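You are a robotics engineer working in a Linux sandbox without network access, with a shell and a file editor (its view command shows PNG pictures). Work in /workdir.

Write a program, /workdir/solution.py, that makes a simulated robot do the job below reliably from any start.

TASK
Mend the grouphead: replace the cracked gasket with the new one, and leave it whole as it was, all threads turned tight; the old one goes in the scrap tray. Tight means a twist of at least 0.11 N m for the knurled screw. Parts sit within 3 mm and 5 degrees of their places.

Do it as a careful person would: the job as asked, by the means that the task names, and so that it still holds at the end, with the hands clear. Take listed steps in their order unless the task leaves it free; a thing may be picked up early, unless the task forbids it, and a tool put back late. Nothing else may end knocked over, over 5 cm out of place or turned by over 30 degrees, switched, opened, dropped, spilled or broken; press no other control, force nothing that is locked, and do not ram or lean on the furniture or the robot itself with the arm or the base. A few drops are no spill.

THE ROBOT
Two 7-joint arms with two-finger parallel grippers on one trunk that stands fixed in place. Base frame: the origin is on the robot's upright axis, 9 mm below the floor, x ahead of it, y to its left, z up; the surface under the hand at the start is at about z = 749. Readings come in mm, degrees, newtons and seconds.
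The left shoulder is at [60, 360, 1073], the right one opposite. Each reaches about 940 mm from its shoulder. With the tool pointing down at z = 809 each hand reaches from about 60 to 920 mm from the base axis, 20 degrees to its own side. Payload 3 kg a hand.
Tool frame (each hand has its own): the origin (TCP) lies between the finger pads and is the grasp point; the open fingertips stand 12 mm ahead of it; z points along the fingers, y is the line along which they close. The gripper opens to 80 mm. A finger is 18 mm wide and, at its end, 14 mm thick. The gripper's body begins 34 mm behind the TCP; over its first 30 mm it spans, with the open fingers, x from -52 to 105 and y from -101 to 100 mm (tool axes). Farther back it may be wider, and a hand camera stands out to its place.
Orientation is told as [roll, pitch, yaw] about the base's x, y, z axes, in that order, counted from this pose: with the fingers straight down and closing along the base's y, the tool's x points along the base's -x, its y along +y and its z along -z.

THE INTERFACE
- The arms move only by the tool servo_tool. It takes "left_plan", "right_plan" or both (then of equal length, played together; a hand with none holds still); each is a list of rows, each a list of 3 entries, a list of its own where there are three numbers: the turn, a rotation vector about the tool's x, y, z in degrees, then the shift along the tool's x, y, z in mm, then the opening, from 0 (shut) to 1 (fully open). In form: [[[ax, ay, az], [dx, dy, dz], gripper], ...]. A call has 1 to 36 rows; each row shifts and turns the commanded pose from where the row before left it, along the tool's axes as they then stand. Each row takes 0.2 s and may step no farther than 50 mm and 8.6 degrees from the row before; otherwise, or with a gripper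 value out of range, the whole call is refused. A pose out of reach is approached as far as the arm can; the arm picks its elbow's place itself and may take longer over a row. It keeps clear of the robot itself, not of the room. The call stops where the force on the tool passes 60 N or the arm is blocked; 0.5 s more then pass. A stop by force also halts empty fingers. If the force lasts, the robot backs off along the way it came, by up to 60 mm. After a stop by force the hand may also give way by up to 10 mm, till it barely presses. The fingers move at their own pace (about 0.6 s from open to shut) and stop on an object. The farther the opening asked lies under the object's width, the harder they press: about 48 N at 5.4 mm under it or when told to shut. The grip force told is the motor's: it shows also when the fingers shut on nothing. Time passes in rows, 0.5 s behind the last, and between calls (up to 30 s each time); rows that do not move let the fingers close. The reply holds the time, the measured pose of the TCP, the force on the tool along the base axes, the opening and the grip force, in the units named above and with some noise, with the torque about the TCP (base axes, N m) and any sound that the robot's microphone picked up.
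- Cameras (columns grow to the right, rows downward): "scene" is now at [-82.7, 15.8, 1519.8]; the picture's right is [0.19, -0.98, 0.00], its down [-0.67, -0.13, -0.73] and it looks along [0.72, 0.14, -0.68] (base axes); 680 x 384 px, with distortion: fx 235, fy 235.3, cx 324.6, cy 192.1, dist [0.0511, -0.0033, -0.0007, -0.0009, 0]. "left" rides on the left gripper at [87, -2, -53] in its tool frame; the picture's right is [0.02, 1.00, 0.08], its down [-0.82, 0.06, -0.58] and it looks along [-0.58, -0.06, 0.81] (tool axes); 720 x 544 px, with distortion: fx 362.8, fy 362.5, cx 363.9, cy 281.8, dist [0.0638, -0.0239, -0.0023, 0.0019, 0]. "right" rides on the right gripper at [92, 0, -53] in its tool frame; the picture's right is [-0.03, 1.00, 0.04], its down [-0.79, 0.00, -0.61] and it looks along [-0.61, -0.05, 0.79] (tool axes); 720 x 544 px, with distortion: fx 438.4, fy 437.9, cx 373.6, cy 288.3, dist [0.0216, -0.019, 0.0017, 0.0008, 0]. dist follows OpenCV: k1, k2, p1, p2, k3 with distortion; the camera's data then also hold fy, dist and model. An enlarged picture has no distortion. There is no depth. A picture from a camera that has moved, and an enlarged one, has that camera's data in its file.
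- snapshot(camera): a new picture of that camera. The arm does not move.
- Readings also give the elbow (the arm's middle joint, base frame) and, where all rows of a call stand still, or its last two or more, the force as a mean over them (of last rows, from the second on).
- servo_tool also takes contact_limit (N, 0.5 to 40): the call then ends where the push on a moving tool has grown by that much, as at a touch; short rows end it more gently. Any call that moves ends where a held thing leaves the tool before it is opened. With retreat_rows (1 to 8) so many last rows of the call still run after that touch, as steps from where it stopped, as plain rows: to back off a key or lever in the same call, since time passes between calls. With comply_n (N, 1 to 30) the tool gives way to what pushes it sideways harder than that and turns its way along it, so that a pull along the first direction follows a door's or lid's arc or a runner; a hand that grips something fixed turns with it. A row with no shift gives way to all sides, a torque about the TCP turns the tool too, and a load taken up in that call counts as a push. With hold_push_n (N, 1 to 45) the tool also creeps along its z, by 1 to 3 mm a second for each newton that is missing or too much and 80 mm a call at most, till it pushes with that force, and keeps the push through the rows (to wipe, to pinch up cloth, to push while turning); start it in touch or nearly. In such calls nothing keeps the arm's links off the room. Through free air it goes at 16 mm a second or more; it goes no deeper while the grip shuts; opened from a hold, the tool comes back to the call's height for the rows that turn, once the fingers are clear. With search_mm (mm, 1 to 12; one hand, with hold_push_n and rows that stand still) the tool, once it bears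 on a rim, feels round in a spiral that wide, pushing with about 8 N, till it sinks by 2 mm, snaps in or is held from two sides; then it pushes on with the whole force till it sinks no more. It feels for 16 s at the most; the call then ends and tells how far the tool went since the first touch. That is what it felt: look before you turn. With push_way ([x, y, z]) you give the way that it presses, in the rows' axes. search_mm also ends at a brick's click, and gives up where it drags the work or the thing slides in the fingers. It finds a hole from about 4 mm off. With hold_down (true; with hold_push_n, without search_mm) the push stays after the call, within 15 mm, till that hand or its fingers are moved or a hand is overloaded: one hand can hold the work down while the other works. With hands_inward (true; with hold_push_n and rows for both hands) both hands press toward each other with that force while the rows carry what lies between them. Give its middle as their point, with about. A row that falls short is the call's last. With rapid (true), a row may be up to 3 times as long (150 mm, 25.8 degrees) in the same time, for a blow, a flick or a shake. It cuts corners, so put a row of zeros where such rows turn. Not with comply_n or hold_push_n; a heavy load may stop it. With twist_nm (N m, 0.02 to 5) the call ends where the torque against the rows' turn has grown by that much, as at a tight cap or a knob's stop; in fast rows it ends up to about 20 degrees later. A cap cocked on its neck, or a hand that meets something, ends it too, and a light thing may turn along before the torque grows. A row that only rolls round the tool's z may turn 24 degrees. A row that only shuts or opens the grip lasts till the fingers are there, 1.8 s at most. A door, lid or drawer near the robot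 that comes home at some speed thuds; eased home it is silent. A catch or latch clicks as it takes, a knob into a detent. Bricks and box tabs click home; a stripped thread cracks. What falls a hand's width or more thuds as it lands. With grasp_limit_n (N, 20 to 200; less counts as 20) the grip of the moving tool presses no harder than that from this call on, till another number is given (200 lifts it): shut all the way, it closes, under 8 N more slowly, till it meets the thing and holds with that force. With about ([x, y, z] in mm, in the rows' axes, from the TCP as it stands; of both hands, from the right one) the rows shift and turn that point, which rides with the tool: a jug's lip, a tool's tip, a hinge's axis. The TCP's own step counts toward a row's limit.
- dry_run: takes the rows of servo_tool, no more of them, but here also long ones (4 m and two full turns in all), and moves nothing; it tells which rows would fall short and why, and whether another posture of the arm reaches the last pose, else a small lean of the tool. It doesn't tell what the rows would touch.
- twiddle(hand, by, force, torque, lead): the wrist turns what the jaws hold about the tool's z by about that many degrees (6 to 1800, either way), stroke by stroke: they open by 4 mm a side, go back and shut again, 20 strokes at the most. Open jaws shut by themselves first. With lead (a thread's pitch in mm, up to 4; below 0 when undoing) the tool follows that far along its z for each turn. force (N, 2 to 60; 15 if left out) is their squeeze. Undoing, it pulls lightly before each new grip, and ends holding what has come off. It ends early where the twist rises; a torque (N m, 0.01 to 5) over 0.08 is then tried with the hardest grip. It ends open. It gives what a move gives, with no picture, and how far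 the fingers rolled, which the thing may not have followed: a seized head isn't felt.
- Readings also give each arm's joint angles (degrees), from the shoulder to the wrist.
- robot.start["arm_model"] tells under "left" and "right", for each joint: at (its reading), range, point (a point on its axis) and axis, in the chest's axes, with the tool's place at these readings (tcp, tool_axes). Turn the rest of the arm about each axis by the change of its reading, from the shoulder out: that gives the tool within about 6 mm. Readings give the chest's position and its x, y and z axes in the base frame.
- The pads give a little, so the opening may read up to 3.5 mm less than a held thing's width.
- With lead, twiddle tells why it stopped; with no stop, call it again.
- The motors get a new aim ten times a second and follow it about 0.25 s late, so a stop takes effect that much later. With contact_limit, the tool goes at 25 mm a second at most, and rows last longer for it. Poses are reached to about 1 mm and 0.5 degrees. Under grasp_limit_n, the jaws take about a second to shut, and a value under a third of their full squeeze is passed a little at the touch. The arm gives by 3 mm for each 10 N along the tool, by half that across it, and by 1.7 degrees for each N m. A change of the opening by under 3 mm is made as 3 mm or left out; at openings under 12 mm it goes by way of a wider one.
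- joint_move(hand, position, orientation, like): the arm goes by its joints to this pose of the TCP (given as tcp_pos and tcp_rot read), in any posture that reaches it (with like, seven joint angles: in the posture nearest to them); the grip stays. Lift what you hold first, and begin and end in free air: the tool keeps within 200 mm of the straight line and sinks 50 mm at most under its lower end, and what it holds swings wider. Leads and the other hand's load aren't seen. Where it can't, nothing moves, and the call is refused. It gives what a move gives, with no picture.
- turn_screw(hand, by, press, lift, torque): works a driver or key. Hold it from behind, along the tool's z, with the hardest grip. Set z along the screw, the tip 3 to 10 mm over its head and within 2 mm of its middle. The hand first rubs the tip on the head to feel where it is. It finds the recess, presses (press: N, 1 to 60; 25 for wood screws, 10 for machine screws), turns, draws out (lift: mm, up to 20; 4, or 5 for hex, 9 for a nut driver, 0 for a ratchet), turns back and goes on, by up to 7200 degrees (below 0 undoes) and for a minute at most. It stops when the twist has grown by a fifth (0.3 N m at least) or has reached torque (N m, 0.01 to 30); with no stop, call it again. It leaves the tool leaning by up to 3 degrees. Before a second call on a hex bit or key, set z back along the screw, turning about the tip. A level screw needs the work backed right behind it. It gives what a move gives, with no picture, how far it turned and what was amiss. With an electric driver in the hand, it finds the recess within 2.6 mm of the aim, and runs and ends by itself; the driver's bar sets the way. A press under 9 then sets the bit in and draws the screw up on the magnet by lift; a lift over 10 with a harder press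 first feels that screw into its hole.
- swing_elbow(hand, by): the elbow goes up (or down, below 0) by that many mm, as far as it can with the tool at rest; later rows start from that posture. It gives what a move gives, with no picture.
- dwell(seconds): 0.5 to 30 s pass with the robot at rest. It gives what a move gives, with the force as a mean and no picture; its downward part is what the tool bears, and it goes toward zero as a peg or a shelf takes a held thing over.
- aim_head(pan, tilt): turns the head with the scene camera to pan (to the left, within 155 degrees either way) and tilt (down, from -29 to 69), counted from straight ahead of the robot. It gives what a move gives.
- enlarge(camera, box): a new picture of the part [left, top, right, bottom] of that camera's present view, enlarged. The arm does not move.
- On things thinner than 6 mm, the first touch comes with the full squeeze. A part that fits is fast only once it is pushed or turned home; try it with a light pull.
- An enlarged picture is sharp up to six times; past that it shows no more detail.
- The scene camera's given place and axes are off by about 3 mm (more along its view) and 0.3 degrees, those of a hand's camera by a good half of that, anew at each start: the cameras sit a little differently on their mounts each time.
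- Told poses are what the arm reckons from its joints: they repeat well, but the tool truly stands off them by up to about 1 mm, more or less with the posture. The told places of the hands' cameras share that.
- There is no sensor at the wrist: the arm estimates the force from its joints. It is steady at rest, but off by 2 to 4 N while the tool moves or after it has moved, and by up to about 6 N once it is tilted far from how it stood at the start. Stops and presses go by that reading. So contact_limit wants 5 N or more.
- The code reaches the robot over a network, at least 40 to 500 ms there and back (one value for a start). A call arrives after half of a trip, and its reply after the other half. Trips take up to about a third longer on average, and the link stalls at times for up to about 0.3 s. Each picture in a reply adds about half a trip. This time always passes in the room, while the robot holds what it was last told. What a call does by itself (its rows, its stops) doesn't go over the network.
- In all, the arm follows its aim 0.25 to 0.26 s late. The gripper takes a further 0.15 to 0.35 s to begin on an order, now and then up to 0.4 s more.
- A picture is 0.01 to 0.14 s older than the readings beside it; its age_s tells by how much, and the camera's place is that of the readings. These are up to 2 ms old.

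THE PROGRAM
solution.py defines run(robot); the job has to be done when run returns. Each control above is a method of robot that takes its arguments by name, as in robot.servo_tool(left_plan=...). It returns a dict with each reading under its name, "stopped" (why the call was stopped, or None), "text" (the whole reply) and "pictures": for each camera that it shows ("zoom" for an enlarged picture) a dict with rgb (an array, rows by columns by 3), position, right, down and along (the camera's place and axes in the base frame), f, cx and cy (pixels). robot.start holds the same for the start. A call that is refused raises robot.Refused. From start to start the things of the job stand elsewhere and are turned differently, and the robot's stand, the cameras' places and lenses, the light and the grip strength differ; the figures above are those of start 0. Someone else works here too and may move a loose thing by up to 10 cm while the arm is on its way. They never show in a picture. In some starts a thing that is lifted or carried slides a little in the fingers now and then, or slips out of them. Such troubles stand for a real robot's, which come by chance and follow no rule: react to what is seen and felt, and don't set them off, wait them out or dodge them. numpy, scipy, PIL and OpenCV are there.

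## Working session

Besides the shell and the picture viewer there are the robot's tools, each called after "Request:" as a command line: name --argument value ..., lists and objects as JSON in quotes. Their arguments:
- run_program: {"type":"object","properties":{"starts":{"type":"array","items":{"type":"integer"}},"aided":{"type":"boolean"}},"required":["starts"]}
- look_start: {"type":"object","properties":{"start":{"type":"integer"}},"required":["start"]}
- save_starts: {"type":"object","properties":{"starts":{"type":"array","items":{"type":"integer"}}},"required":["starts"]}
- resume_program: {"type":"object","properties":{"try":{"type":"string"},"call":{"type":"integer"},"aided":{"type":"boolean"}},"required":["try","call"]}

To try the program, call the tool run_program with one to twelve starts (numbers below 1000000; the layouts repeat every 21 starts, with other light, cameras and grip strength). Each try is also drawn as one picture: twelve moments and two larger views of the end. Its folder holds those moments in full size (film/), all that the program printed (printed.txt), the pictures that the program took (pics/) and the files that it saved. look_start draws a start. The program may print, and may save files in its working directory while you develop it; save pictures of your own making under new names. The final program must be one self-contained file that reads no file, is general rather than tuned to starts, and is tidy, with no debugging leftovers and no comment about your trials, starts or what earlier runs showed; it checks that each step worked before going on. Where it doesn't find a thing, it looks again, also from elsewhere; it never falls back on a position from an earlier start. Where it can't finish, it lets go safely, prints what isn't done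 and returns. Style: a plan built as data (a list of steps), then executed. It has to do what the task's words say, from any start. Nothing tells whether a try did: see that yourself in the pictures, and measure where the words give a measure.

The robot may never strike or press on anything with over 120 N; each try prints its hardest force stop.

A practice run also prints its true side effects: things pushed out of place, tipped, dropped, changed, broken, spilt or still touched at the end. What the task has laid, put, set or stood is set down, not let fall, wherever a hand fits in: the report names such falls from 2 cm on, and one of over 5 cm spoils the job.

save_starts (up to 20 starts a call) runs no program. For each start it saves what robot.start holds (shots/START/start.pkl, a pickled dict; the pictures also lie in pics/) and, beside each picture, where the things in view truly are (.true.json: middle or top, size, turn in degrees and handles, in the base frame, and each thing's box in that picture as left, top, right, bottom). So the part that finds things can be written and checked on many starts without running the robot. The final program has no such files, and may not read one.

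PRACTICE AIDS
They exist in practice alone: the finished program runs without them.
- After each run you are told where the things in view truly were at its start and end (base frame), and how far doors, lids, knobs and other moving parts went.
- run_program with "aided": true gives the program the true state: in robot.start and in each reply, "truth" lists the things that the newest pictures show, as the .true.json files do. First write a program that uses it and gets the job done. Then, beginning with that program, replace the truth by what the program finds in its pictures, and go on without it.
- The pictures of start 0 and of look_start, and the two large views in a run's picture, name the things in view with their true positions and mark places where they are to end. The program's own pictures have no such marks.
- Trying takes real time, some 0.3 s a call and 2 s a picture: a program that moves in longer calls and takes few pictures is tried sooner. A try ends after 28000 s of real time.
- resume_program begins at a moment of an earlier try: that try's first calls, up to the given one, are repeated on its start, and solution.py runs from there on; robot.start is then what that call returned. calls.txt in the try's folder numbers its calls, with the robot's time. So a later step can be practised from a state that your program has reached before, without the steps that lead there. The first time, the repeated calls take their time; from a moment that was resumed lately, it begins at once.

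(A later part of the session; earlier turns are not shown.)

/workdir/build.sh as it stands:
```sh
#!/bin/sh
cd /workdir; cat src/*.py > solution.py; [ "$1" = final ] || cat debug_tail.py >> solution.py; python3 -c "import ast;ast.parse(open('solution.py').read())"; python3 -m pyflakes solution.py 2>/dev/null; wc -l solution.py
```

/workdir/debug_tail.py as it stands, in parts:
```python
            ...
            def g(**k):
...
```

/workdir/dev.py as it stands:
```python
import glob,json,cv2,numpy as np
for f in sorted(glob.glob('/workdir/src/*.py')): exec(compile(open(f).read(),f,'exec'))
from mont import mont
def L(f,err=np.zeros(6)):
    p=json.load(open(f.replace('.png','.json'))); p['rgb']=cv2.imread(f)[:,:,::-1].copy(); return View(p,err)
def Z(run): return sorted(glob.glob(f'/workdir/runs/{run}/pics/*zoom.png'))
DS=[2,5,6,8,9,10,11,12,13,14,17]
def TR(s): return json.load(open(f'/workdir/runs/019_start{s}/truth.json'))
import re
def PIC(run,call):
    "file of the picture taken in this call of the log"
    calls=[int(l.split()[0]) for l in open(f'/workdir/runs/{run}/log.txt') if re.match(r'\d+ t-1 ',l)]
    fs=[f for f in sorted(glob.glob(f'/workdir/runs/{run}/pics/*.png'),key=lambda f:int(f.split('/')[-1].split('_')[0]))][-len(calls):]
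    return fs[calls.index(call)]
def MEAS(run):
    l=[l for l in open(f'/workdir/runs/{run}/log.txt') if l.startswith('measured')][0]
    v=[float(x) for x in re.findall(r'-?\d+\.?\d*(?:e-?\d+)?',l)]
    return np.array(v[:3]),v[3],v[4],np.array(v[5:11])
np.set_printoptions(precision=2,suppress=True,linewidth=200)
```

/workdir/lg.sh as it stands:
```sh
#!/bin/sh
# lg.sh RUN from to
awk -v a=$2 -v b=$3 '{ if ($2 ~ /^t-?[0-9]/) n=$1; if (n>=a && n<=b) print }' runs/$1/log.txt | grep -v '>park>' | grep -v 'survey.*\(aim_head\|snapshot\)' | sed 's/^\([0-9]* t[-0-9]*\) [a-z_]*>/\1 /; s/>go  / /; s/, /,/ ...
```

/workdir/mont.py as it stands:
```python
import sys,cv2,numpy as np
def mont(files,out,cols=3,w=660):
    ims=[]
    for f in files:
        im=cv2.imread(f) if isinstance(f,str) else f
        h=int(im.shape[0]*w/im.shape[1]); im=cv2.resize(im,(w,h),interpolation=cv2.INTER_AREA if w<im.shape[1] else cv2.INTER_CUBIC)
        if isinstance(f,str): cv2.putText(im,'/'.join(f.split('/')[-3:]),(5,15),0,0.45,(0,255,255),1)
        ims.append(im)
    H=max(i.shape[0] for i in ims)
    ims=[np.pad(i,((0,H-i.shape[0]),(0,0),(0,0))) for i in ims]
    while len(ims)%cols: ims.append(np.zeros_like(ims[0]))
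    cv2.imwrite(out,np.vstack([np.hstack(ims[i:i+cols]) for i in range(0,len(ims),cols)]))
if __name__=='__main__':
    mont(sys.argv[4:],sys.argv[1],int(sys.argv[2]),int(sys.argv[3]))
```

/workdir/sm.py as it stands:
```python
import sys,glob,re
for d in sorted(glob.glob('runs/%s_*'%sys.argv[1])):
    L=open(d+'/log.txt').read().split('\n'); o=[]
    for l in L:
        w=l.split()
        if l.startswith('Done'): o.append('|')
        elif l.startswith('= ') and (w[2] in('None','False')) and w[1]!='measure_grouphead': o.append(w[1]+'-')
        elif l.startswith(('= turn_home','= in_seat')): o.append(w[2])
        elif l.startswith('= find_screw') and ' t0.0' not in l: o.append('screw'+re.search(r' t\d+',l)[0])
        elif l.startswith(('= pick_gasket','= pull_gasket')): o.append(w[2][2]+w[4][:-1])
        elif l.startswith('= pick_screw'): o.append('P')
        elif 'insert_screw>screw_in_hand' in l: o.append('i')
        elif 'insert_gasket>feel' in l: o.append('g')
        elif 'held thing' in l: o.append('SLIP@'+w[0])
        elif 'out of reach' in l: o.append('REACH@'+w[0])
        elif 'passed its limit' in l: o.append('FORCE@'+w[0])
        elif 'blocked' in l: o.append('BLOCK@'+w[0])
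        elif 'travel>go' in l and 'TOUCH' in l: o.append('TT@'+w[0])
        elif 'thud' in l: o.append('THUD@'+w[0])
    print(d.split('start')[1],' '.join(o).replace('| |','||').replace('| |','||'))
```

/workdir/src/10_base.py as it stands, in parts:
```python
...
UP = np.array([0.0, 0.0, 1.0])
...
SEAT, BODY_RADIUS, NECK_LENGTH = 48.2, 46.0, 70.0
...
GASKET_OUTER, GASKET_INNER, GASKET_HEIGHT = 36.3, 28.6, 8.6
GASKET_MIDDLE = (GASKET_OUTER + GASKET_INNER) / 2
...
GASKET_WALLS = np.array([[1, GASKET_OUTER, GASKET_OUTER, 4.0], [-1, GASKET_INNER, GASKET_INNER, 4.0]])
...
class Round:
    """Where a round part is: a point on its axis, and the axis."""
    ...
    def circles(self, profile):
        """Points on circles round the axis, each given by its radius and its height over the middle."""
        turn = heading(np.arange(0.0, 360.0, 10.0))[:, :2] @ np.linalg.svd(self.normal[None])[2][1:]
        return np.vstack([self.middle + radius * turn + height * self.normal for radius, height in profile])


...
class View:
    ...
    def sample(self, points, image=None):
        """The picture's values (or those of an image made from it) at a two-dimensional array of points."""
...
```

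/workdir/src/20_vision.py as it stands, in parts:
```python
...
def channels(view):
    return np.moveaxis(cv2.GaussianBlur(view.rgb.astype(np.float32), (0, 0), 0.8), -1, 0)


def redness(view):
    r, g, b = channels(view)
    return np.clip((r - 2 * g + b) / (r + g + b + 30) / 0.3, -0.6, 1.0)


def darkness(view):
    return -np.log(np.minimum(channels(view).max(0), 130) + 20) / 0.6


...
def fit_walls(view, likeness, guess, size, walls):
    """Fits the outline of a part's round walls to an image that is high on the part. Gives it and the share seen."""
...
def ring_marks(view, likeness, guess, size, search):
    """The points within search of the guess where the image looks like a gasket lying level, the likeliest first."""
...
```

```bash
cd /workdir; grep -E 'turn_screen_over|see_screen R|pick_screen (T|F)|deliver (T|F)' runs/051_start131/log.txt | sed 's/refit_screen>lay_screen_aside>turn_screen_over>//' | cut -c1-170; awk '$1>=34 && $1<=52' runs/051_start131/joints.txt | cut -c1-120
```

```text
= see_screen R([687.31 125.56 742.97] t180.0 b-180)
= see_screen R([687.3  125.83 742.97] t180.0 b-180)
= pick_screen True
43 t683 rise>go  l [687.1, 125.7, 868.5] [0.0, 0.0, -23.0] w59.7 F[0.5, -0.5, 0.8] M-0.02 e1284  
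44 t684 unfold>swing joint_move l [619.9, 360.4, 970.2] [0.1, -0.1, 0.0] w59.7 F[0.5, -2.5, 0.2] M0.12 e1372  
45 t688 swing joint_move l [539.4, 0.2, 979.7] [-89.7, 45.0, 0.3] w59.7 F[-0.1, 1.3, 0.7] M0.01 e1335  
46 t690 unfold>swing joint_move r [619.8, -361.1, 970.0] [-0.1, -0.2, -0.1] w16.3 F[1.9, 0.7, -0.6] M-0.08 e1372  
47 t695 swing joint_move r [539.4, -109.8, 980.7] [89.8, -45.0, 0.1] w16.3 F[-0.7, -0.2, -3.2] M0.09 e1348  
48 t696 grip  r [539.5, -109.9, 980.6] [89.8, -45.0, 0.1] w80.1 F[-0.5, -0.2, -3.3] M0.11 e1348  
49 t698 go  r [539.0, -50.3, 979.0] [89.8, -44.9, 0.1] w80.1 F[-0.4, -0.5, -2.9] M0.11 e1343  
50 t701 go  r [539.4, -20.9, 979.5] [89.8, -45.0, 0.1] w80.1 F[-0.6, -0.8, -4.3] M0.17 e1340  
51 t703 grip  r [539.3, -21.4, 979.8] [89.8, -45.0, 0.2] w55.4 F[-2.8, 0.3, -2.5] M0.10 e1340  
52 t705 grip  l [540.2, -0.2, 979.5] [-90.3, 45.0, -0.1] w79.6 F[1.0, -1.5, 2.6] M-0.16 e1334  
53 t708 go  l [539.1, 110.2, 980.0] [-90.3, 45.0, -0.1] w79.6 F[2.2, -1.2, 2.1] M-0.32 e1347  
54 t710 unfold>swing joint_move l [620.0, 360.1, 969.4] [0.0, 0.1, 0.2] w79.6 F[2.0, -1.1, -0.4] M0.02 e1372  
55 t713 park>go  l [401.9, 520.7, 1030.7] [-0.1, -0.2, -0.4] w79.6 F[-0.3, -0.3, 2.2] M0.24 e1389  
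56 t717 unfold>swing joint_move r [620.1, -360.3, 970.0] [-0.2, -0.1, 0.0] w55.4 F[1.3, 1.7, -1.3] M0.02 e1372  
= deliver True
= see_screen R([653.05   0.87 758.32] t0.0 b0)
= see_screen R([653.03   0.83 758.32] t0.0 b0)
= pick_screen True
= see_screen R([792.    76.72 815.7 ] t0.0 b0)
34 left [23.5, 35.1, -3.4, 98.8, 2.7, 46.2, -1.7] [290.0, 264.9, 1283.9]
36 left [11.9, 35.6, 9.8, 98.9, -8.0, 46.2, -64.9] [302.2, 295.1, 1282.9]
38 left [22.4, 34.9, -2.0, 99.2, 1.4, 45.8, -3.3] [290.9, 267.9, 1284.9]
39 left [22.3, 35.0, -1.9, 99.2, 1.5, 45.8, -3.4] [290.9, 267.9, 1284.9]
40 left [21.8, 43.9, -1.5, 97.7, 1.6, 38.3, -3.6] [319.0, 259.1, 1244.0]
41 left [21.7, 46.7, -1.4, 96.8, 1.6, 36.5, -3.6] [327.1, 256.0, 1230.0]
42 left [21.7, 46.7, -1.4, 96.7, 1.6, 36.5, -3.5] [327.1, 256.0, 1230.0]
43 left [21.7, 35.0, -1.4, 99.2, 1.1, 45.8, -3.2] [292.1, 269.8, 1284.1]
44 left [4.8, 9.0, -4.9, 123.0, 0.9, 47.9, -0.7] [190.9, 356.2, 1371.9]
45 left [-5.9, 23.0, 26.8, 127.1, 101.3, 71.5, -16.4] [254.1, 343.0, 1335.0]
46 right [3.8, 8.9, -4.0, 123.1, 0.7, 47.8, -0.5] [190.0, -357.0, 1372.1]
47 right [-7.3, 18.2, 13.6, 132.3, 92.7, 83.4, -105.3] [235.9, -363.0, 1348.2]
48 right [-7.3, 18.2, 13.6, 132.3, 92.7, 83.4, -105.3] [235.9, -363.0, 1348.2]
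49 right [-3.1, 19.9, 17.1, 130.2, 98.4, 78.4, -105.8] [243.0, -345.9, 1343.0]
50 right [-0.9, 21.0, 18.7, 128.6, 101.1, 75.8, -105.9] [247.1, -337.0, 1339.8]
51 right [-1.0, 21.0, 18.7, 128.6, 100.9, 75.9, -105.9] [247.1, -337.0, 1339.8]
52 left [-6.0, 23.4, 26.8, 127.0, 101.5, 71.8, -16.7] [256.0, 342.9, 1334.2]
```

View /workdir/runs/051_start131/film.png

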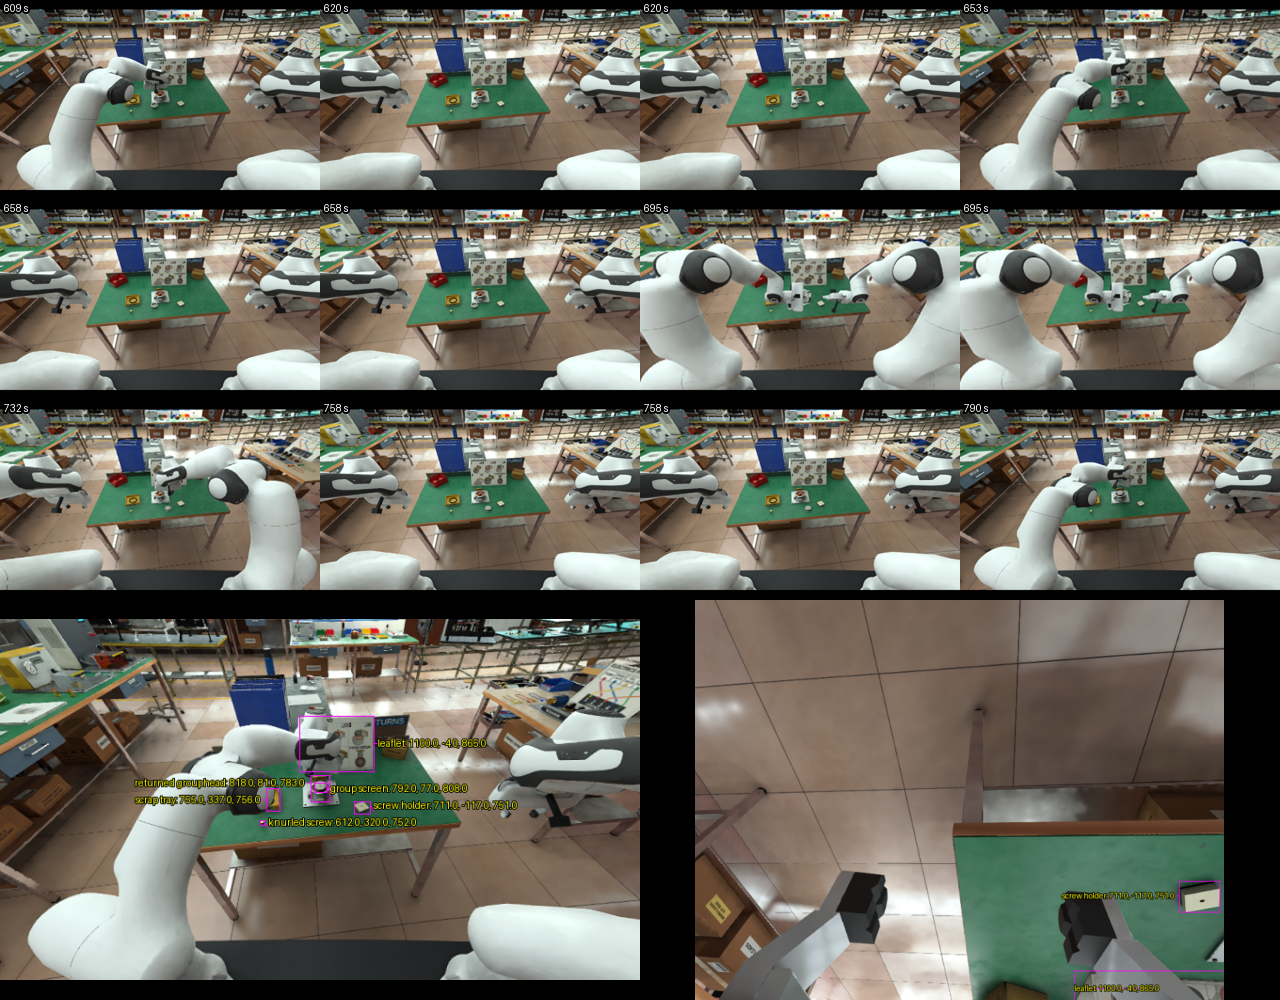

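```bash
cd /workdir && ./build.sh
```

```text
1517 solution.py
```

Request:
run_program --starts '[200,201,202,203,204,205,206,207,208,209,210,211]'

```text
start 200: the program ran to its end; ended at 947 s after 393 calls; force stops 0; side effects: none; picture: runs/052_start200/film.png
truly, at the start (base frame, mm): new gasket middle [802.0, -117.0, 747.0], turned 68.0 degrees; group screen middle [784.0, 129.0, 807.0], turned -75.0 degrees; knurled screw middle [784.0, 129.0, 816.0], turned -75.0 degrees; cracked gasket middle [784.0, 129.0, 795.0], turned -75.0 degrees; scrap tray top [725.0, 356.0, 747.0], turned -74.0 degrees; screw holder middle [682.0, -42.0, 750.0], turned -64.0 degrees; scrap tray middle [725.0, 356.0, 757.0], turned -74.0 degrees
truly, at the end (base frame, mm): new gasket middle [784.0, 129.0, 795.0], turned 34.0 degrees; group screen middle [785.0, 129.0, 807.0], turned -1.0 degrees; knurled screw middle [784.0, 129.0, 816.0], turned 38.0 degrees; cracked gasket middle [729.0, 356.0, 751.0], turned -32.0 degrees; scrap tray top [725.0, 356.0, 747.0], turned -74.0 degrees
Done: clear the hands.

start 201: the program ran to its end; ended at 826 s after 330 calls; force stops 0; side effects: none; picture: runs/052_start201/film.png
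truly, at the start (base frame, mm): new gasket middle [684.0, -436.0, 747.0], turned -149.0 degrees; group screen middle [753.0, -141.0, 809.0], turned -94.0 degrees; knurled screw middle [753.0, -141.0, 818.0], turned -94.0 degrees; cracked gasket middle [753.0, -141.0, 797.0], turned -94.0 degrees; scrap tray top [737.0, 122.0, 747.0], turned -84.0 degrees; scrap tray middle [737.0, 122.0, 757.0], turned -84.0 degrees; screw holder middle [606.0, -316.0, 751.0], turned -97.0 degrees; returned grouphead middle [780.0, -143.0, 783.0], turned -94.0 degrees
truly, at the end (base frame, mm): new gasket middle [753.0, -142.0, 797.0], turned -142.0 degrees; group screen middle [753.0, -140.0, 809.0], turned -99.0 degrees; knurled screw middle [753.0, -141.0, 818.0], turned 1.0 degrees; cracked gasket middle [736.0, 120.0, 751.0], turned -81.0 degrees; scrap tray top [737.0, 123.0, 747.0], turned -84.0 degrees; screw holder middle [606.0, -316.0, 751.0], turned -97.0 degrees
Done: clear the hands.

start 202: the program ran to its end; ended at 822 s after 310 calls; force stops 0; side effects: none; picture: runs/052_start202/film.png
truly, at the start (base frame, mm): new gasket middle [792.0, -73.0, 750.0], turned 21.0 degrees; group screen middle [748.0, 180.0, 813.0], turned -77.0 degrees; knurled screw middle [748.0, 180.0, 822.0], turned -77.0 degrees; cracked gasket middle [748.0, 180.0, 801.0], turned -77.0 degrees; scrap tray top [702.0, 412.0, 750.0], turned -93.0 degrees; screw holder middle [694.0, -30.0, 754.0], turned -45.0 degrees; scrap tray middle [702.0, 412.0, 760.0], turned -93.0 degrees
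truly, at the end (base frame, mm): new gasket middle [747.0, 181.0, 801.0], turned -63.0 degrees; group screen middle [747.0, 181.0, 813.0], turned -77.0 degrees; knurled screw middle [747.0, 180.0, 822.0], turned -58.0 degrees; cracked gasket middle [704.0, 409.0, 754.0], turned -48.0 degrees; scrap tray top [702.0, 412.0, 750.0], turned -93.0 degrees; scrap tray middle [702.0, 412.0, 760.0], turned -93.0 degrees
Done: clear the hands.

start 203: the program ran to its end; ended at 862 s after 338 calls; force stops 0; side effects: none; picture: runs/052_start203/film.png
truly, at the start (base frame, mm): new gasket middle [884.0, -110.0, 736.0], turned -153.0 degrees; group screen middle [754.0, 40.0, 793.0], turned -88.0 degrees; knurled screw middle [754.0, 40.0, 801.0], turned -88.0 degrees; cracked gasket middle [754.0, 40.0, 782.0], turned -88.0 degrees; scrap tray top [720.0, 264.0, 736.0], turned -95.0 degrees; scrap tray middle [720.0, 264.0, 747.0], turned -95.0 degrees; screw holder middle [705.0, -101.0, 740.0], turned -144.0 degrees; returned grouphead middle [779.0, 41.0, 769.0], turned -88.0 degrees
truly, at the end (base frame, mm): new gasket middle [753.0, 41.0, 782.0], turned -118.0 degrees; group screen middle [754.0, 39.0, 793.0], turned -130.0 degrees; knurled screw middle [754.0, 40.0, 801.0], turned 3.0 degrees; cracked gasket middle [722.0, 261.0, 740.0], turned -46.0 degrees; scrap tray top [720.0, 264.0, 736.0], turned -95.0 degrees
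Done: clear the hands.

start 204: the program ran to its end; ended at 1067 s after 381 calls; force stops 0; side effects: none; picture: runs/052_start204/film.png
truly, at the start (base frame, mm): 
truly, at the end (base frame, mm): 
Done: clear the hands.

start 205: the program ran to its end; ended at 919 s after 360 calls; force stops 0; side effects: none; picture: runs/052_start205/film.png
truly, at the start (base frame, mm): new gasket middle [792.0, -271.0, 740.0], turned -62.0 degrees; group screen middle [768.0, -116.0, 804.0], turned -92.0 degrees; knurled screw middle [768.0, -116.0, 813.0], turned -92.0 degrees; cracked gasket middle [768.0, -116.0, 791.0], turned -92.0 degrees; scrap tray top [753.0, 122.0, 739.0], turned -103.0 degrees; screw holder middle [676.0, -282.0, 744.0], turned -69.0 degrees; scrap tray middle [753.0, 122.0, 749.0], turned -103.0 degrees; returned grouphead middle [796.0, -117.0, 777.0], turned -92.0 degrees
truly, at the end (base frame, mm): new gasket middle [768.0, -116.0, 791.0], turned -94.0 degrees; group screen middle [768.0, -116.0, 804.0], turned -63.0 degrees; knurled screw middle [768.0, -115.0, 813.0], turned -157.0 degrees; cracked gasket middle [749.0, 122.0, 744.0], turned -109.0 degrees; scrap tray top [753.0, 122.0, 739.0], turned -103.0 degrees
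Done: clear the hands.

start 206: the program ran to its end; ended at 919 s after 320 calls; force stops 0; side effects: none; picture: runs/052_start206/film.png
truly, at the start (base frame, mm): new gasket middle [799.0, -156.0, 754.0], turned 179.0 degrees; group screen middle [750.0, 8.0, 816.0], turned -86.0 degrees; knurled screw middle [750.0, 8.0, 824.0], turned -86.0 degrees; cracked gasket middle [750.0, 8.0, 803.0], turned -86.0 degrees; scrap tray top [718.0, 245.0, 753.0], turned -70.0 degrees; scrap tray middle [718.0, 245.0, 763.0], turned -70.0 degrees; screw holder middle [674.0, -185.0, 758.0], turned -135.0 degrees; returned grouphead middle [777.0, 9.0, 790.0], turned -86.0 degrees
truly, at the end (base frame, mm): new gasket middle [750.0, 9.0, 803.0], turned -173.0 degrees; group screen middle [750.0, 8.0, 816.0], turned -87.0 degrees; knurled screw middle [750.0, 8.0, 824.0], turned 18.0 degrees; cracked gasket middle [716.0, 241.0, 758.0], turned -116.0 degrees; scrap tray top [718.0, 245.0, 753.0], turned -70.0 degrees
Done: clear the hands.

start 207: the program ran to its end; ended at 934 s after 353 calls; force stops 0; side effects: none; picture: runs/052_start207/film.png
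truly, at the start (base frame, mm): new gasket middle [774.0, -209.0, 745.0], turned 3.0 degrees; group screen middle [766.0, 5.0, 810.0], turned -97.0 degrees; knurled screw middle [766.0, 5.0, 818.0], turned -97.0 degrees; cracked gasket middle [766.0, 5.0, 797.0], turned -97.0 degrees; scrap tray top [759.0, 258.0, 745.0], turned -113.0 degrees; screw holder middle [608.0, -163.0, 749.0], turned -154.0 degrees; scrap tray middle [759.0, 258.0, 755.0], turned -113.0 degrees; returned grouphead middle [794.0, 2.0, 783.0], turned -97.0 degrees
truly, at the end (base frame, mm): new gasket middle [765.0, 6.0, 797.0], turned -61.0 degrees; group screen middle [766.0, 5.0, 810.0], turned -97.0 degrees; knurled screw middle [766.0, 5.0, 818.0], turned -85.0 degrees; cracked gasket middle [761.0, 254.0, 749.0], turned -69.0 degrees; scrap tray top [759.0, 258.0, 745.0], turned -113.0 degrees
Done: clear the hands.

start 208: the program ran to its end; ended at 1085 s after 407 calls; force stops 0; side effects: none; picture: runs/052_start208/film.png
truly, at the start (base frame, mm): new gasket middle [747.0, -53.0, 735.0], turned -166.0 degrees; group screen middle [753.0, 244.0, 796.0], turned -77.0 degrees; knurled screw middle [753.0, 244.0, 804.0], turned -77.0 degrees; cracked gasket middle [753.0, 244.0, 784.0], turned -77.0 degrees; scrap tray top [674.0, 483.0, 734.0], turned -84.0 degrees; scrap tray middle [674.0, 483.0, 744.0], turned -84.0 degrees
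truly, at the end (base frame, mm): new gasket middle [753.0, 245.0, 784.0], turned -165.0 degrees; group screen middle [753.0, 243.0, 796.0], turned -78.0 degrees; knurled screw middle [753.0, 244.0, 804.0], turned -103.0 degrees; cracked gasket middle [677.0, 481.0, 739.0], turned -38.0 degrees; scrap tray top [675.0, 484.0, 734.0], turned -84.0 degrees; scrap tray middle [675.0, 484.0, 744.0], turned -84.0 degrees
Done: clear the hands.

start 209: the program ran to its end; ended at 806 s after 311 calls; force stops 0; side effects: none; picture: runs/052_start209/film.png
truly, at the start (base frame, mm): new gasket middle [764.0, -75.0, 737.0], turned 76.0 degrees; group screen middle [773.0, 71.0, 793.0], turned -92.0 degrees; knurled screw middle [773.0, 71.0, 801.0], turned -92.0 degrees; cracked gasket middle [773.0, 71.0, 782.0], turned -92.0 degrees; scrap tray top [755.0, 345.0, 737.0], turned -104.0 degrees; screw holder middle [615.0, -55.0, 757.0], turned -60.0 degrees
truly, at the end (base frame, mm): new gasket middle [773.0, 72.0, 782.0], turned 117.0 degrees; group screen middle [773.0, 72.0, 793.0], turned -62.0 degrees; knurled screw middle [773.0, 71.0, 801.0], turned 1.0 degrees; cracked gasket middle [756.0, 342.0, 741.0], turned -59.0 degrees; scrap tray top [756.0, 345.0, 737.0], turned -104.0 degrees
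Done: clear the hands.

start 210: the program ran to its end; ended at 958 s after 351 calls; force stops 0; side effects: none; picture: runs/052_start210/film.png
truly, at the start (base frame, mm): new gasket middle [834.0, -147.0, 753.0], turned 120.0 degrees; group screen middle [780.0, 75.0, 815.0], turned -81.0 degrees; knurled screw middle [780.0, 75.0, 823.0], turned -81.0 degrees; cracked gasket middle [780.0, 75.0, 802.0], turned -81.0 degrees; scrap tray top [725.0, 311.0, 753.0], turned -86.0 degrees; scrap tray middle [725.0, 311.0, 763.0], turned -86.0 degrees; screw holder middle [655.0, -56.0, 774.0], turned -105.0 degrees; returned grouphead middle [807.0, 79.0, 789.0], turned -81.0 degrees
truly, at the end (base frame, mm): new gasket middle [780.0, 75.0, 802.0], turned 167.0 degrees; group screen middle [781.0, 75.0, 815.0], turned -82.0 degrees; knurled screw middle [780.0, 75.0, 823.0], turned 16.0 degrees; cracked gasket middle [728.0, 308.0, 757.0], turned -41.0 degrees; scrap tray top [725.0, 311.0, 753.0], turned -86.0 degrees
Done: clear the hands.

start 211: the program ran to its end; ended at 1203 s after 492 calls; force stops 0; side effects: none; picture: runs/052_start211/film.png
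truly, at the start (base frame, mm): new gasket middle [782.0, -208.0, 741.0], turned 16.0 degrees; group screen middle [810.0, 168.0, 797.0], turned -83.0 degrees; knurled screw middle [810.0, 168.0, 804.0], turned -83.0 degrees; cracked gasket middle [810.0, 168.0, 786.0], turned -83.0 degrees; scrap tray top [744.0, 414.0, 741.0], turned -94.0 degrees; scrap tray middle [744.0, 414.0, 751.0], turned -94.0 degrees; screw holder middle [735.0, -51.0, 744.0], turned -68.0 degrees; returned grouphead middle [834.0, 171.0, 773.0], turned -83.0 degrees
truly, at the end (base frame, mm): new gasket middle [810.0, 169.0, 786.0], turned 62.0 degrees; group screen middle [811.0, 168.0, 797.0], turned -84.0 degrees; knurled screw middle [658.0, 228.0, 743.0], turned 91.0 degrees; cracked gasket middle [747.0, 411.0, 745.0], turned -48.0 degrees; scrap tray top [744.0, 414.0, 741.0], turned -94.0 degrees
Stopped: the screw does not go back into its hole. Not done: put back the screw; turn the screw tight; clear t
```

```bash
cd /workdir && cp solution.py old/sol_052.py; python3 sm.py 052; grep -n -E '^(=|Done|measured|Stopped)' runs/052_start211/log.txt | cut -c1-120 | grep -v find_tray | sed -n '/put back the screen/,$p' | grep -v 'find_screen' | head -70; grep measured runs/052_start211/log.txt
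```

```text
200 ||||| l0 in_seat- || r0 l0 g True | SLIP@225 carry- carry- deliver- find_screen- find_screen- find_upturned_screen- find_screen- find_screen- find_screen- find_screen- find_screen- find_screen- | P i | 0.26 ||
201 ||||| r0 in_seat- | find_gasket- l0 | r0 g True || P i | 0.23 ||
202 ||||| l0 in_seat- || r0 l0 g True || P i | 0.41 ||
203 ||| SLIP@74 carry- || l0 in_seat- || r24 l0 g True || P SLIP@251 carry- insert_screw- carry- P i | 0.23 ||
204 ||||| r0 in_seat- | find_gasket- find_gasket- find_gasket- find_gasket- find_gasket- find_gasket- find_gasket- find_gasket- find_gasket- find_gasket- find_gasket- l0 | r0 g True || P i i | 0.33 ||
205 ||||| r0 in_seat- | find_gasket- l0 | r0 g True || P SLIP@272 carry- insert_screw- carry- P i | 0.28 ||
206 ||||| l0 in_seat- || r0 l0 g True || P i | 0.25 ||
207 ||||| l0 in_seat- || find_post- r0 l0 g True | find_post- SLIP@228 carry- carry- deliver- find_post- | P i | 0.29 ||
208 ||||| l0 in_seat- || r0 l0 g True || P SLIP@260 carry- insert_screw- carry- find_screw- screw t90 P screw t51 P P i | 0.28 ||
209 ||||| l0 in_seat- || r0 l0 g True || P i | 0.31 ||
210 ||||| l0 in_seat- || r0 l0 g True || P i i i | 0.29 ||
211 ||||| find_post- l0 in_seat- || find_post- r24 l0 g True | find_post- | P SLIP@259 carry- insert_screw- carry- screw t90 P screw t52 P screw t52 P pick_screw- find_screw- screw t89 P screw t88 P SLIP@422 carry- find_screw- find_screw- screw t180 P screw t90 P
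319:Done: put back the screen.
322:= see_screen R([810.99 168.01 803.8 ] t0.0 b0)
336:= find_screw R([659.67 273.92 749.13] t0.0 b0)
342:= pick_screw -0.00
344:= carry False
345:= insert_screw False
347:= carry False
353:= see_screen R([811.   168.27 803.8 ] t0.0 b0)
367:= find_screw R([656.87 291.63 744.39] t90.7 b86)
373:= pick_screw -53.00
376:= carry True
386:= see_screen R([811.   168.29 803.8 ] t0.0 b0)
400:= find_screw R([669.29 180.32 745.66] t52.4 b30)
406:= pick_screw 52.43
409:= carry True
419:= see_screen R([810.98 168.24 803.8 ] t0.0 b0)
433:= find_screw R([656.18 285.64 745.55] t52.1 b36)
439:= pick_screw -0.00
442:= carry True
444:= find_head R([655.89 189.32 771.09] t1.4 b168)
454:= see_screen R([810.98 168.35 803.8 ] t0.0 b0)
468:= find_screw R([655.85 187.17 749.27] t0.0 b0)
475:= pick_screw None
481:= see_screen R([810.77 168.26 803.8 ] t0.0 b0)
495:= find_screw None
504:= find_screw R([628.82  97.74 744.44] t89.3 b-76)
510:= pick_screw 89.27
513:= carry True
523:= see_screen R([811.04 168.52 803.8 ] t0.0 b0)
537:= find_screw R([638.2  271.13 744.45] t88.8 b-98)
543:= pick_screw -53.00
546:= carry False
552:= see_screen R([810.98 168.36 803.8 ] t0.0 b0)
566:= find_screw None
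575:= find_screw None
582:= find_screw R([690.43 245.65 741.08] t180.0 b-180)
588:= pick_screw -101.00
591:= carry True
601:= see_screen R([810.84 168.23 803.8 ] t0.0 b0)
615:= find_screw R([627.77 319.76 744.22] t90.1 b40)
621:= pick_screw -53.00
624:= carry True
629:Stopped: the screw does not go back into its hole. Not done: put back the screw; turn the screw tight; clear the han
measured [809.6  168.5  736.62] 0.9329976173857246 7.0 [-1.28 -1.11  0.23  0.02  0.12  0.03]
```

```bash
cd /workdir && for p in 200:225 203:74 203:251 205:272 207:228 208:260 211:259 211:422; do s=${p%:*}; c=${p#*:}; echo == $s; ./lg.sh 052_start$s $((c-2)) $((c)) 230 | grep -v '^='; done; ./lg.sh 052_start211 356 362 200
```

```text
== 200
223 t528 pick_screen>grip_across>grip  l [620.2,183.8,760.5] [0.1,0.1,14.6] w55.6 F[1.4,-0.7,0.9] M-0.06 e1275  
224 t529 place_screen>carry l [620.2,183.8,779.6] [0.1,0.0,14.6] w55.6 F[0.4,-0.5,-1.9] M-0.10 e1286  
225 t532 place_screen>carry  l [783.9,127.6,836.0] [-0.2,-0.3,14.1] w50.8 F[1.6,-0.9,-0.6] M-0.11 e1186 row 10: the held thing left the tool 
== 203
72 t271 twiddle twiddle l [753.7,39.9,823.8] [0.0,-0.1,82.1] w15.6 F[-1.5,-1.8,-1.3] M-0.08 e1171 it has come off its thread and is still held fingers rolled: -440.0 strokes: 3
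Done: undo the knurled screw.
73 t272 set_screw_aside>carry l [753.7,40.0,838.4] [0.0,-0.1,82.1] w15.6 F[-1.1,-1.3,-1.4] M-0.03 e1179  
74 t274 set_screw_aside>carry  l [623.4,125.0,778.3] [-0.1,0.2,70.1] w0.0 F[-0.2,1.0,-1.7] M-0.02 e1273 row 10: the held thing left the tool 
== 203
249 t599 pick_screw>grip_across l [647.2,109.7,754.8] [-0.1,0.1,-27.4] w30.4 F[1.1,-0.8,1.0] M0.13 e1245  
250 t601 pick_screw>grip_across>grip  l [647.3,109.7,754.6] [-0.1,0.1,-27.4] w15.6 F[1.0,-1.1,1.1] M0.11 e1244  
251 t602 insert_screw>carry l [646.9,110.0,795.4] [0.0,0.0,-27.4] w5.9 F[0.3,0.5,-2.4] M-0.07 e1269 row 5: the held thing left the tool 
== 205
270 t622 pick_screw>grip_across r [605.0,-372.1,759.6] [-0.1,-0.3,27.5] w32.3 F[1.3,-0.7,0.4] M0.13 e1294  
271 t623 pick_screw>grip_across>grip  r [605.1,-372.0,759.6] [-0.1,-0.3,27.5] w17.9 F[1.3,-0.9,0.4] M0.13 e1294  
272 t625 insert_screw>carry r [604.9,-372.5,802.6] [-0.2,-0.4,27.5] w6.3 F[-0.1,-1.4,-2.1] M-0.19 e1319 row 5: the held thing left the tool 
== 207
226 t577 pick_screen>grip_across l [627.8,54.5,759.6] [0.0,-0.2,-6.6] w72.8 F[-1.3,0.3,1.1] M0.10 e1244  
227 t579 pick_screen>grip_across>grip  l [627.9,54.4,759.4] [0.0,-0.3,-7.1] w58.8 F[-0.9,0.9,0.7] M-0.03 e1244  
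228 t580 place_screen>carry l [627.5,54.8,789.4] [-0.1,0.0,-7.1] w51.1 F[-0.7,0.9,-0.2] M0.01 e1262 row 4: the held thing left the tool 
== 208
258 t627 pick_screw>grip_across>grip  l [595.6,343.0,753.7] [-0.1,0.2,12.3] w17.2 F[-0.2,-0.9,0.7] M0.09 e1293  
259 t629 insert_screw>carry l [596.3,343.1,797.3] [-0.1,0.2,12.3] w17.2 F[1.2,-2.0,-2.2] M-0.04 e1318  
260 t631 insert_screw>carry  l [664.4,298.5,823.4] [-0.1,-0.1,12.3] w0.0 F[-0.4,-0.1,-0.5] M0.07 e1299 row 5: the held thing left the tool 
== 211
257 t656 pick_screw>grip_across l [659.9,273.8,758.2] [-0.1,-0.2,6.9] w30.2 F[-0.5,0.1,1.6] M0.10 e1262  
258 t658 pick_screw>grip_across>grip  l [659.8,273.9,758.1] [0.0,0.4,6.9] w15.6 F[0.4,0.7,1.2] M-0.19 e1262  
259 t660 insert_screw>carry l [659.2,274.1,802.4] [-0.1,0.2,6.9] w12.0 F[-0.4,0.7,1.1] M-0.19 e1288 row 5: the held thing left the tool 
== 211
420 t1024 pick_screw>grip_across>grip  l [639.1,270.5,753.1] [0.0,0.1,81.7] w15.6 F[-0.2,0.4,0.4] M-0.12 e1262  
421 t1026 set_screw_aside>carry l [638.4,270.8,800.6] [0.0,0.1,81.7] w15.6 F[-0.2,1.2,0.1] M-0.29 e1291  
422 t1028 set_screw_aside>carry  l [705.1,289.8,780.8] [0.1,34.0,84.5] w0.0 F[0.4,1.4,0.0] M0.02 e1234 row 6: the held thing left the tool 
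356 t-1 see_screw>screw_near>look_at>look>enlarged enlarge 
357 t881 see_screw>screw_near>look_at>travel l [655.9,187.1,852.7] [0.0,0.0,-36.3] w79.8 F[0.1,1.2,0.2] M-0.24 e1307  
358 t-1 see_screw>screw_near>look_at>look>enlarged enlarge 
= find_screw R([655.85 187.17 749.27] t0.0 b0)
359 t887 pick_screw>grip_across>travel l [656.1,187.1,852.8] [-0.3,-0.1,7.1] w79.8 F[-0.4,0.8,0.2] M-0.18 e1305  
360 t888 pick_screw>grip_across>travel>grip  l [656.1,187.1,852.7] [0.0,-0.1,7.0] w30.2 F[0.2,1.3,1.1] M-0.25 e1305  
361 t892 pick_screw>grip_across>travel l [655.5,186.8,781.6] [0.0,-0.1,7.0] w30.2 F[0.4,1.1,0.9] M-0.11 e1268  
362 t894 pick_screw>grip_across l [655.8,187.2,758.3] [0.0,-0.1,7.0] w30.2 F[-0.1,0.0,1.8] M-0.12 e1254  
```

```bash
cd /workdir && sed -n '/take out the cracked/,/in the scrap tray/p' runs/052_start204/log.txt | grep -E '^=|look_at>travel>go|snapshot|enlarge' | grep -v 'survey snap' | sed 's/scrap_gasket>//' | cut -c1-110 | head -60; grep -B3 'deliver True' runs/052_start204/log.txt | grep let_go | cut -c1-150 | sed -n 3,4p
```

```text
150 t-1 see_tray>survey>enlarged enlarge 
= find_tray Tray(middle=array([807.24,  27.94, 741.93]), bearing=75.96376037597656, width=120.7827377319336)
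152 t471 see_tray>look_at>travel>go  l [782.6, 39.0, 912.7] [0.0, 0.0, -24.0] w80.0 F[0.7, -0.9, 1.0] M-0.06 e
153 t-1 see_tray>look_at>look snapshot 
= find_tray Tray(middle=array([798.99,  32.65, 741.93]), bearing=76.75948333740234, width=120.36017227172852)
= find_gasket None
158 t-1 see_gasket>survey>enlarged enlarge 
= find_tray Tray(middle=array([807.47,  27.88, 741.93]), bearing=75.96376037597656, width=120.54019927978516)
160 t486 see_gasket>look_at>travel>go  l [650.9, -29.6, 896.4] [0.0, -0.1, -33.2] w80.0 F[-0.9, 1.0, -0.7] M-0
161 t-1 see_gasket>look_at>look snapshot 
= find_gasket None
162 t488 see_gasket>look_at>travel>go  l [657.7, -34.7, 896.4] [0.0, -0.1, -33.2] w80.0 F[-1.0, 0.4, 1.1] M-0.
163 t-1 see_gasket>look_at>look snapshot 
= find_gasket None
164 t492 see_gasket>look_at>travel>go  l [600.1, 290.8, 895.7] [-0.1, 0.1, -7.1] w80.0 F[-0.1, 0.3, 0.8] M0.07
165 t-1 see_gasket>look_at>look snapshot 
= find_gasket None
169 t502 see_gasket>look_at>travel>go  r [836.7, -207.2, 897.6] [-0.1, 0.0, 11.3] w79.8 F[-3.1, -0.8, 1.9] M-0
170 t-1 see_gasket>look_at>look snapshot 
= find_gasket None
171 t504 see_gasket>look_at>travel>go  r [750.8, -211.8, 939.6] [0.0, -0.2, 12.2] w79.8 F[-0.1, 0.9, -0.2] M-0
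172 t-1 see_gasket>look_at>look snapshot 
= find_gasket None
176 t-1 see_gasket>survey>enlarged enlarge 
= find_tray Tray(middle=array([807.63,  29.23, 741.93]), bearing=76.60750579833984, width=120.90591430664062)
178 t519 see_gasket>look_at>travel>go  l [652.0, -28.0, 897.1] [0.0, -0.1, -103.2] w80.0 F[-0.4, 0.7, 1.4] M-0
179 t-1 see_gasket>look_at>look snapshot 
= find_gasket None
180 t521 see_gasket>look_at>travel>go  l [657.5, -32.6, 897.5] [0.0, -0.1, -103.2] w80.0 F[-0.5, 1.0, 0.2] M-0
181 t-1 see_gasket>look_at>look snapshot 
= find_gasket None
182 t525 see_gasket>look_at>travel>go  l [599.7, 292.8, 896.5] [0.4, -0.2, -76.9] w80.0 F[0.4, 0.4, 0.7] M-0.0
183 t-1 see_gasket>look_at>look snapshot 
= find_gasket None
187 t536 see_gasket>look_at>travel>go  r [602.3, -512.3, 896.5] [0.1, 0.0, 54.4] w79.8 F[-1.1, -0.9, 0.7] M-0.
188 t-1 see_gasket>look_at>look snapshot 
= find_gasket None
189 t540 see_gasket>look_at>travel>go  r [752.0, -212.2, 940.2] [-0.1, 0.1, 82.2] w79.8 F[-1.7, 0.2, 0.9] M-0.
190 t-1 see_gasket>look_at>look snapshot 
= find_gasket None
194 t-1 see_gasket>survey>enlarged enlarge 
= find_tray Tray(middle=array([806.95,  27.78, 741.93]), bearing=76.75948333740234, width=120.64646911621094)
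196 t553 see_gasket>look_at>travel>go  l [650.6, -28.3, 895.6] [0.1, -0.1, 26.6] w80.0 F[-1.3, 0.6, 0.9] M-0.0
197 t-1 see_gasket>look_at>look snapshot 
= find_gasket R([654.57 -24.74 744.41] t0.6 b46)
198 t555 see_gasket>look_at>travel>go  l [654.2, -25.5, 865.9] [0.0, -0.2, 27.0] w80.0 F[-0.9, 1.4, 0.2] M-0.0
199 t-1 see_gasket>look_at>look>enlarged enlarge 
= find_gasket R([654.81 -24.58 744.51] t0.6 b12)
= pick_gasket H(left -1 0)
= carry True
= deliver True
216 t-1 see_tray>survey>enlarged enlarge 
= find_tray Tray(middle=array([807.  ,  28.  , 741.93]), bearing=75.96376037597656, width=121.02527236938477)
218 t598 see_tray>look_at>travel>go  l [782.9, 37.5, 912.1] [0.0, 0.2, -23.9] w16.3 F[-0.4, 1.6, 1.3] M0.03 e1
220 t-1 see_tray>look_at>look snapshot 
= find_tray Tray(middle=array([799.53,  32.44, 741.93]), bearing=76.60750579833984, width=120.39634704589844)
= find_gasket R([806.47  29.67 747.02] t1.6 b156)
138 t443 remove_gasket>lay_between_hands>lay_gasket>deliver>let_go>grip  r [657.8, -59.6, 757.1] [0.1, 0.0, 10.2] w17.0 F[-0.6, -1.7, 0.2] M-0.22 e122
139 t445 remove_gasket>lay_between_hands>lay_gasket>deliver>let_go>go  r [657.1, -59.6, 781.9] [0.1, 0.0, 10.2] w17.0 F[0.1, -1.7, -0.9] M-0.21 e1241 
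```

```bash
cd /workdir && cat > /tmp/t.py <<'E'
import sys; sys.path.insert(0,'/workdir')
from dev import *
run='052_start204'; ax,size,yaw,err=MEAS(run)
for c in (161,179,197):
    v=L(PIC(run,c)); lk=darkness(v); g=np.array([654.8,-24.6,746.])
    marks=ring_marks(v,lk,g,size,110.)
    for m in marks+[g]:
        p,sh=fit_walls(v,lk,Round(m,UP),size,GASKET_WALLS)
        top=p.circles(size*np.array([[GASKET_MIDDLE,GASKET_HEIGHT/2]]))
        print(c,m,p.middle,round(sh,2),np.median(v.sample(top[None],redness(v))),np.median(v.sample(top[None])[0],0),v.sample(g[None,None])[0,0])
mont('m.png',3,520,[PIC(run,c) for c in (161,179,197)]) if 0 else print(*[PIC(run,c) for c in (161,179,197)],file=open('/tmp/f','w'))
E
python3 /tmp/t.py; python3 mont.py m.png 3 500 $(cat /tmp/f)
```

```text
161 [650.8 -28.6 746. ] [647.74 -27.06 755.81] 0.53 -0.07283501 [39.1  32.57 28.61] [31.4  58.72 56.73]
161 [756.8   5.4 746. ] [756.8   5.4 746. ] 0.0 -0.6 [61.97 56.4  38.24] [31.4  58.72 56.73]
161 [692.8  21.4 746. ] [692.8  21.4 746. ] 0.0 -0.5013554 [32.92 54.15 54.03] [31.4  58.72 56.73]
161 [654.8 -24.6 746. ] [659.25 -29.16 723.28] 0.34 -0.16752326 [11.   17.74 17.04] [31.4  58.72 56.73]
179 [652.8 -28.6 746. ] [653.42 -28.07 742.51] 0.36 -0.11338181 [22.7  28.82 23.91] [19.34 51.34 47.69]
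179 [698.8  17.4 746. ] [698.8  17.4 746. ] 0.0 -0.56201416 [25.25 51.01 48.45] [19.34 51.34 47.69]
179 [654.8 -24.6 746. ] [653.04 -32.82 735.06] 0.32 -0.079555005 [24.07 22.76 20.97] [19.34 51.34 47.69]
197 [648.8 -26.6 746. ] [654.54 -24.75 744.46] 0.88 -0.048414838 [53.49 44.1  33.07] [37.86 62.56 62.86]
197 [754.8   9.4 746. ] [687.74 -25.06 842.25] 0.22 -0.5996593 [43.57 65.14 24.85] [37.86 62.56 62.86]
197 [ 736.8 -134.6  746. ] [ 736.8 -134.6  746. ] 0.0 -0.23731935 [45.17 64.61 62.13] [37.86 62.56 62.86]
197 [654.8 -24.6 746. ] [652.46 -25.9  741.47] 0.82 -0.073275134 [29.85 31.01 27.03] [37.86 62.56 62.86]
```

View /workdir/m.png

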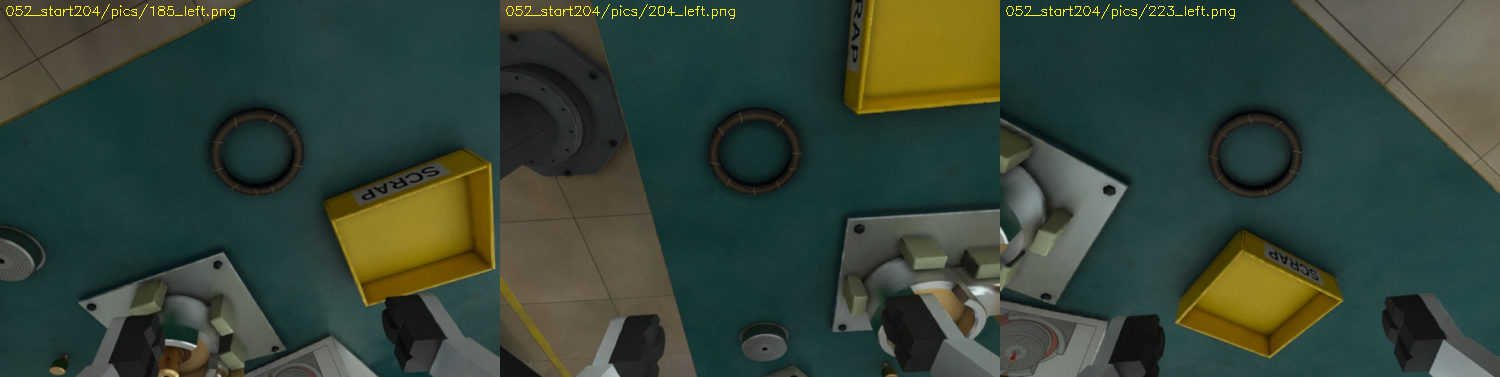

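```bash
cd /workdir && cat > t_dark.py <<'E'
from dev import *
import glob,re,sys,dev
def dark2(view):
    r,g,b=channels(view)
    return -np.log(np.clip(np.maximum(1.7*g-0.7*r,2*(r-g)),0,130)+20)/0.6
def dark3(view):
    r,g,b=channels(view)
    return -np.log(np.clip(np.maximum(2.2*g-1.2*r,2*(r-g)),0,160)+20)/0.6
for d in sorted(glob.glob('runs/04[347]_*')+glob.glob('runs/052_*')):
    run=d[5:]; LL=open(d+'/log.txt').read().split('\n'); last=None; out=[]
    ax,size,yaw,err=MEAS(run); cases=[]
    for l in LL:
        if re.match(r'\d+ t',l) and ('enlarge' in l or 'snapshot' in l): last=l
        m=re.match(r'= find_gasket R\(\[(.*?)\]',l)
        if m and 'scrap_gasket' in last: cases.append(('T' if 'see_tray' in last else 'M',int(last.split()[0]),np.array(m[1].split(),float)))
        if l.startswith('= find_post') and 'remove_gasket' in last and not cases: cases.append(('S',int(last.split()[0]),ax+size*(SEAT+4.3)*UP))
    if run=='052_start204': cases+=[('M',c,np.array([654.8,-24.6,746.])) for c in (161,179)]
    for k,c,g in cases:
        v=dev.L(PIC(run,c),err if k=='S' else np.zeros(6)); o=k
        for f in (darkness,dark2,dark3):
            p,sh=fit_walls(v,f(v),Round(g+(0 if k=='S' else np.array([2.,-2,0])),UP),size,GASKET_WALLS[1:] if k=='S' else GASKET_WALLS)
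            o+='%d/%.0f,'%(100*sh,p.tilt)
        out.append(o)
    print(run[-3:],' '.join(out))
E
python3 t_dark.py
```

```text
126 T87/3,95/2,97/2,
128 M95/1,100/0,100/1, M97/0,100/0,100/0, T99/1,100/0,100/1,
131 T89/2,93/2,92/2,
132 M99/0,100/0,99/0, M100/1,100/0,100/0, T96/2,100/1,100/1,
134 M95/0,100/1,100/1, M98/0,100/0,100/0, T88/3,100/1,92/2,
135 M60/11,99/1,97/1, M63/9,100/0,100/0, T87/2,97/1,90/2,
136 M94/45,100/0,99/1, M98/1,100/0,100/0, T97/1,100/0,100/0,
140 T88/4,91/3,97/2,
127 T90/3,100/3,100/3,
129 T89/3,98/2,100/3,
130 M95/0,100/1,93/1, M98/0,100/0,100/0, T88/2,100/1,100/0,
133 T100/1,100/0,100/0,
137 T89/2,100/1,100/1,
138 M59/10,94/1,98/0, M95/1,100/0,100/0, T100/1,100/0,100/0,
139 T88/2,91/2,98/2,
141 M94/50,100/0,99/1, M98/1,100/0,100/0, T86/3,86/2,94/1,
142 
149 M72/44,95/2,98/2, M65/9,100/1,100/1, T100/1,100/1,100/1,
137 S97/1,96/1,96/1, T90/2,98/1,100/1,
142 S93/0,92/0,93/0, M66/5,97/2,95/2, M63/10,100/1,100/1, T90/3,88/2,88/2,
143 S95/0,93/0,94/0, T88/2,90/2,90/2,
144 S95/0,93/0,93/0, T94/2,100/1,100/1,
145 S98/1,97/1,97/1, T99/1,100/0,100/0,
146 S93/1,94/1,94/1, T93/2,98/2,100/2,
200 S97/0,93/0,93/0, T100/1,100/0,100/0,
201 S95/0,96/0,97/0, M84/44,99/0,100/0, M97/1,100/0,100/0, T99/1,100/1,100/1,
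202 S97/1,98/0,98/0, T93/2,94/1,90/1,
203 S91/1,91/1,91/1, T93/2,94/2,95/2,
204 S91/1,81/3,84/3, M81/49,98/0,99/0, M98/1,98/0,100/0, T91/2,96/1,96/1, M37/32,90/0,96/0, M36/35,86/48,97/1,
205 S97/1,80/3,96/0, M93/47,98/1,95/1, M100/0,100/0,100/0, T93/1,100/1,100/0,
206 S99/0,95/0,93/0, T88/3,100/1,97/1,
207 S99/0,100/1,100/1, T100/1,100/0,100/1,
208 S98/0,98/1,98/0, T87/3,93/2,98/1,
209 S96/0,97/0,97/0, T90/2,97/2,98/1,
210 S97/0,97/0,96/0, T86/3,91/2,93/2,
211 S97/1,96/1,94/1, T93/2,95/2,99/1,
```

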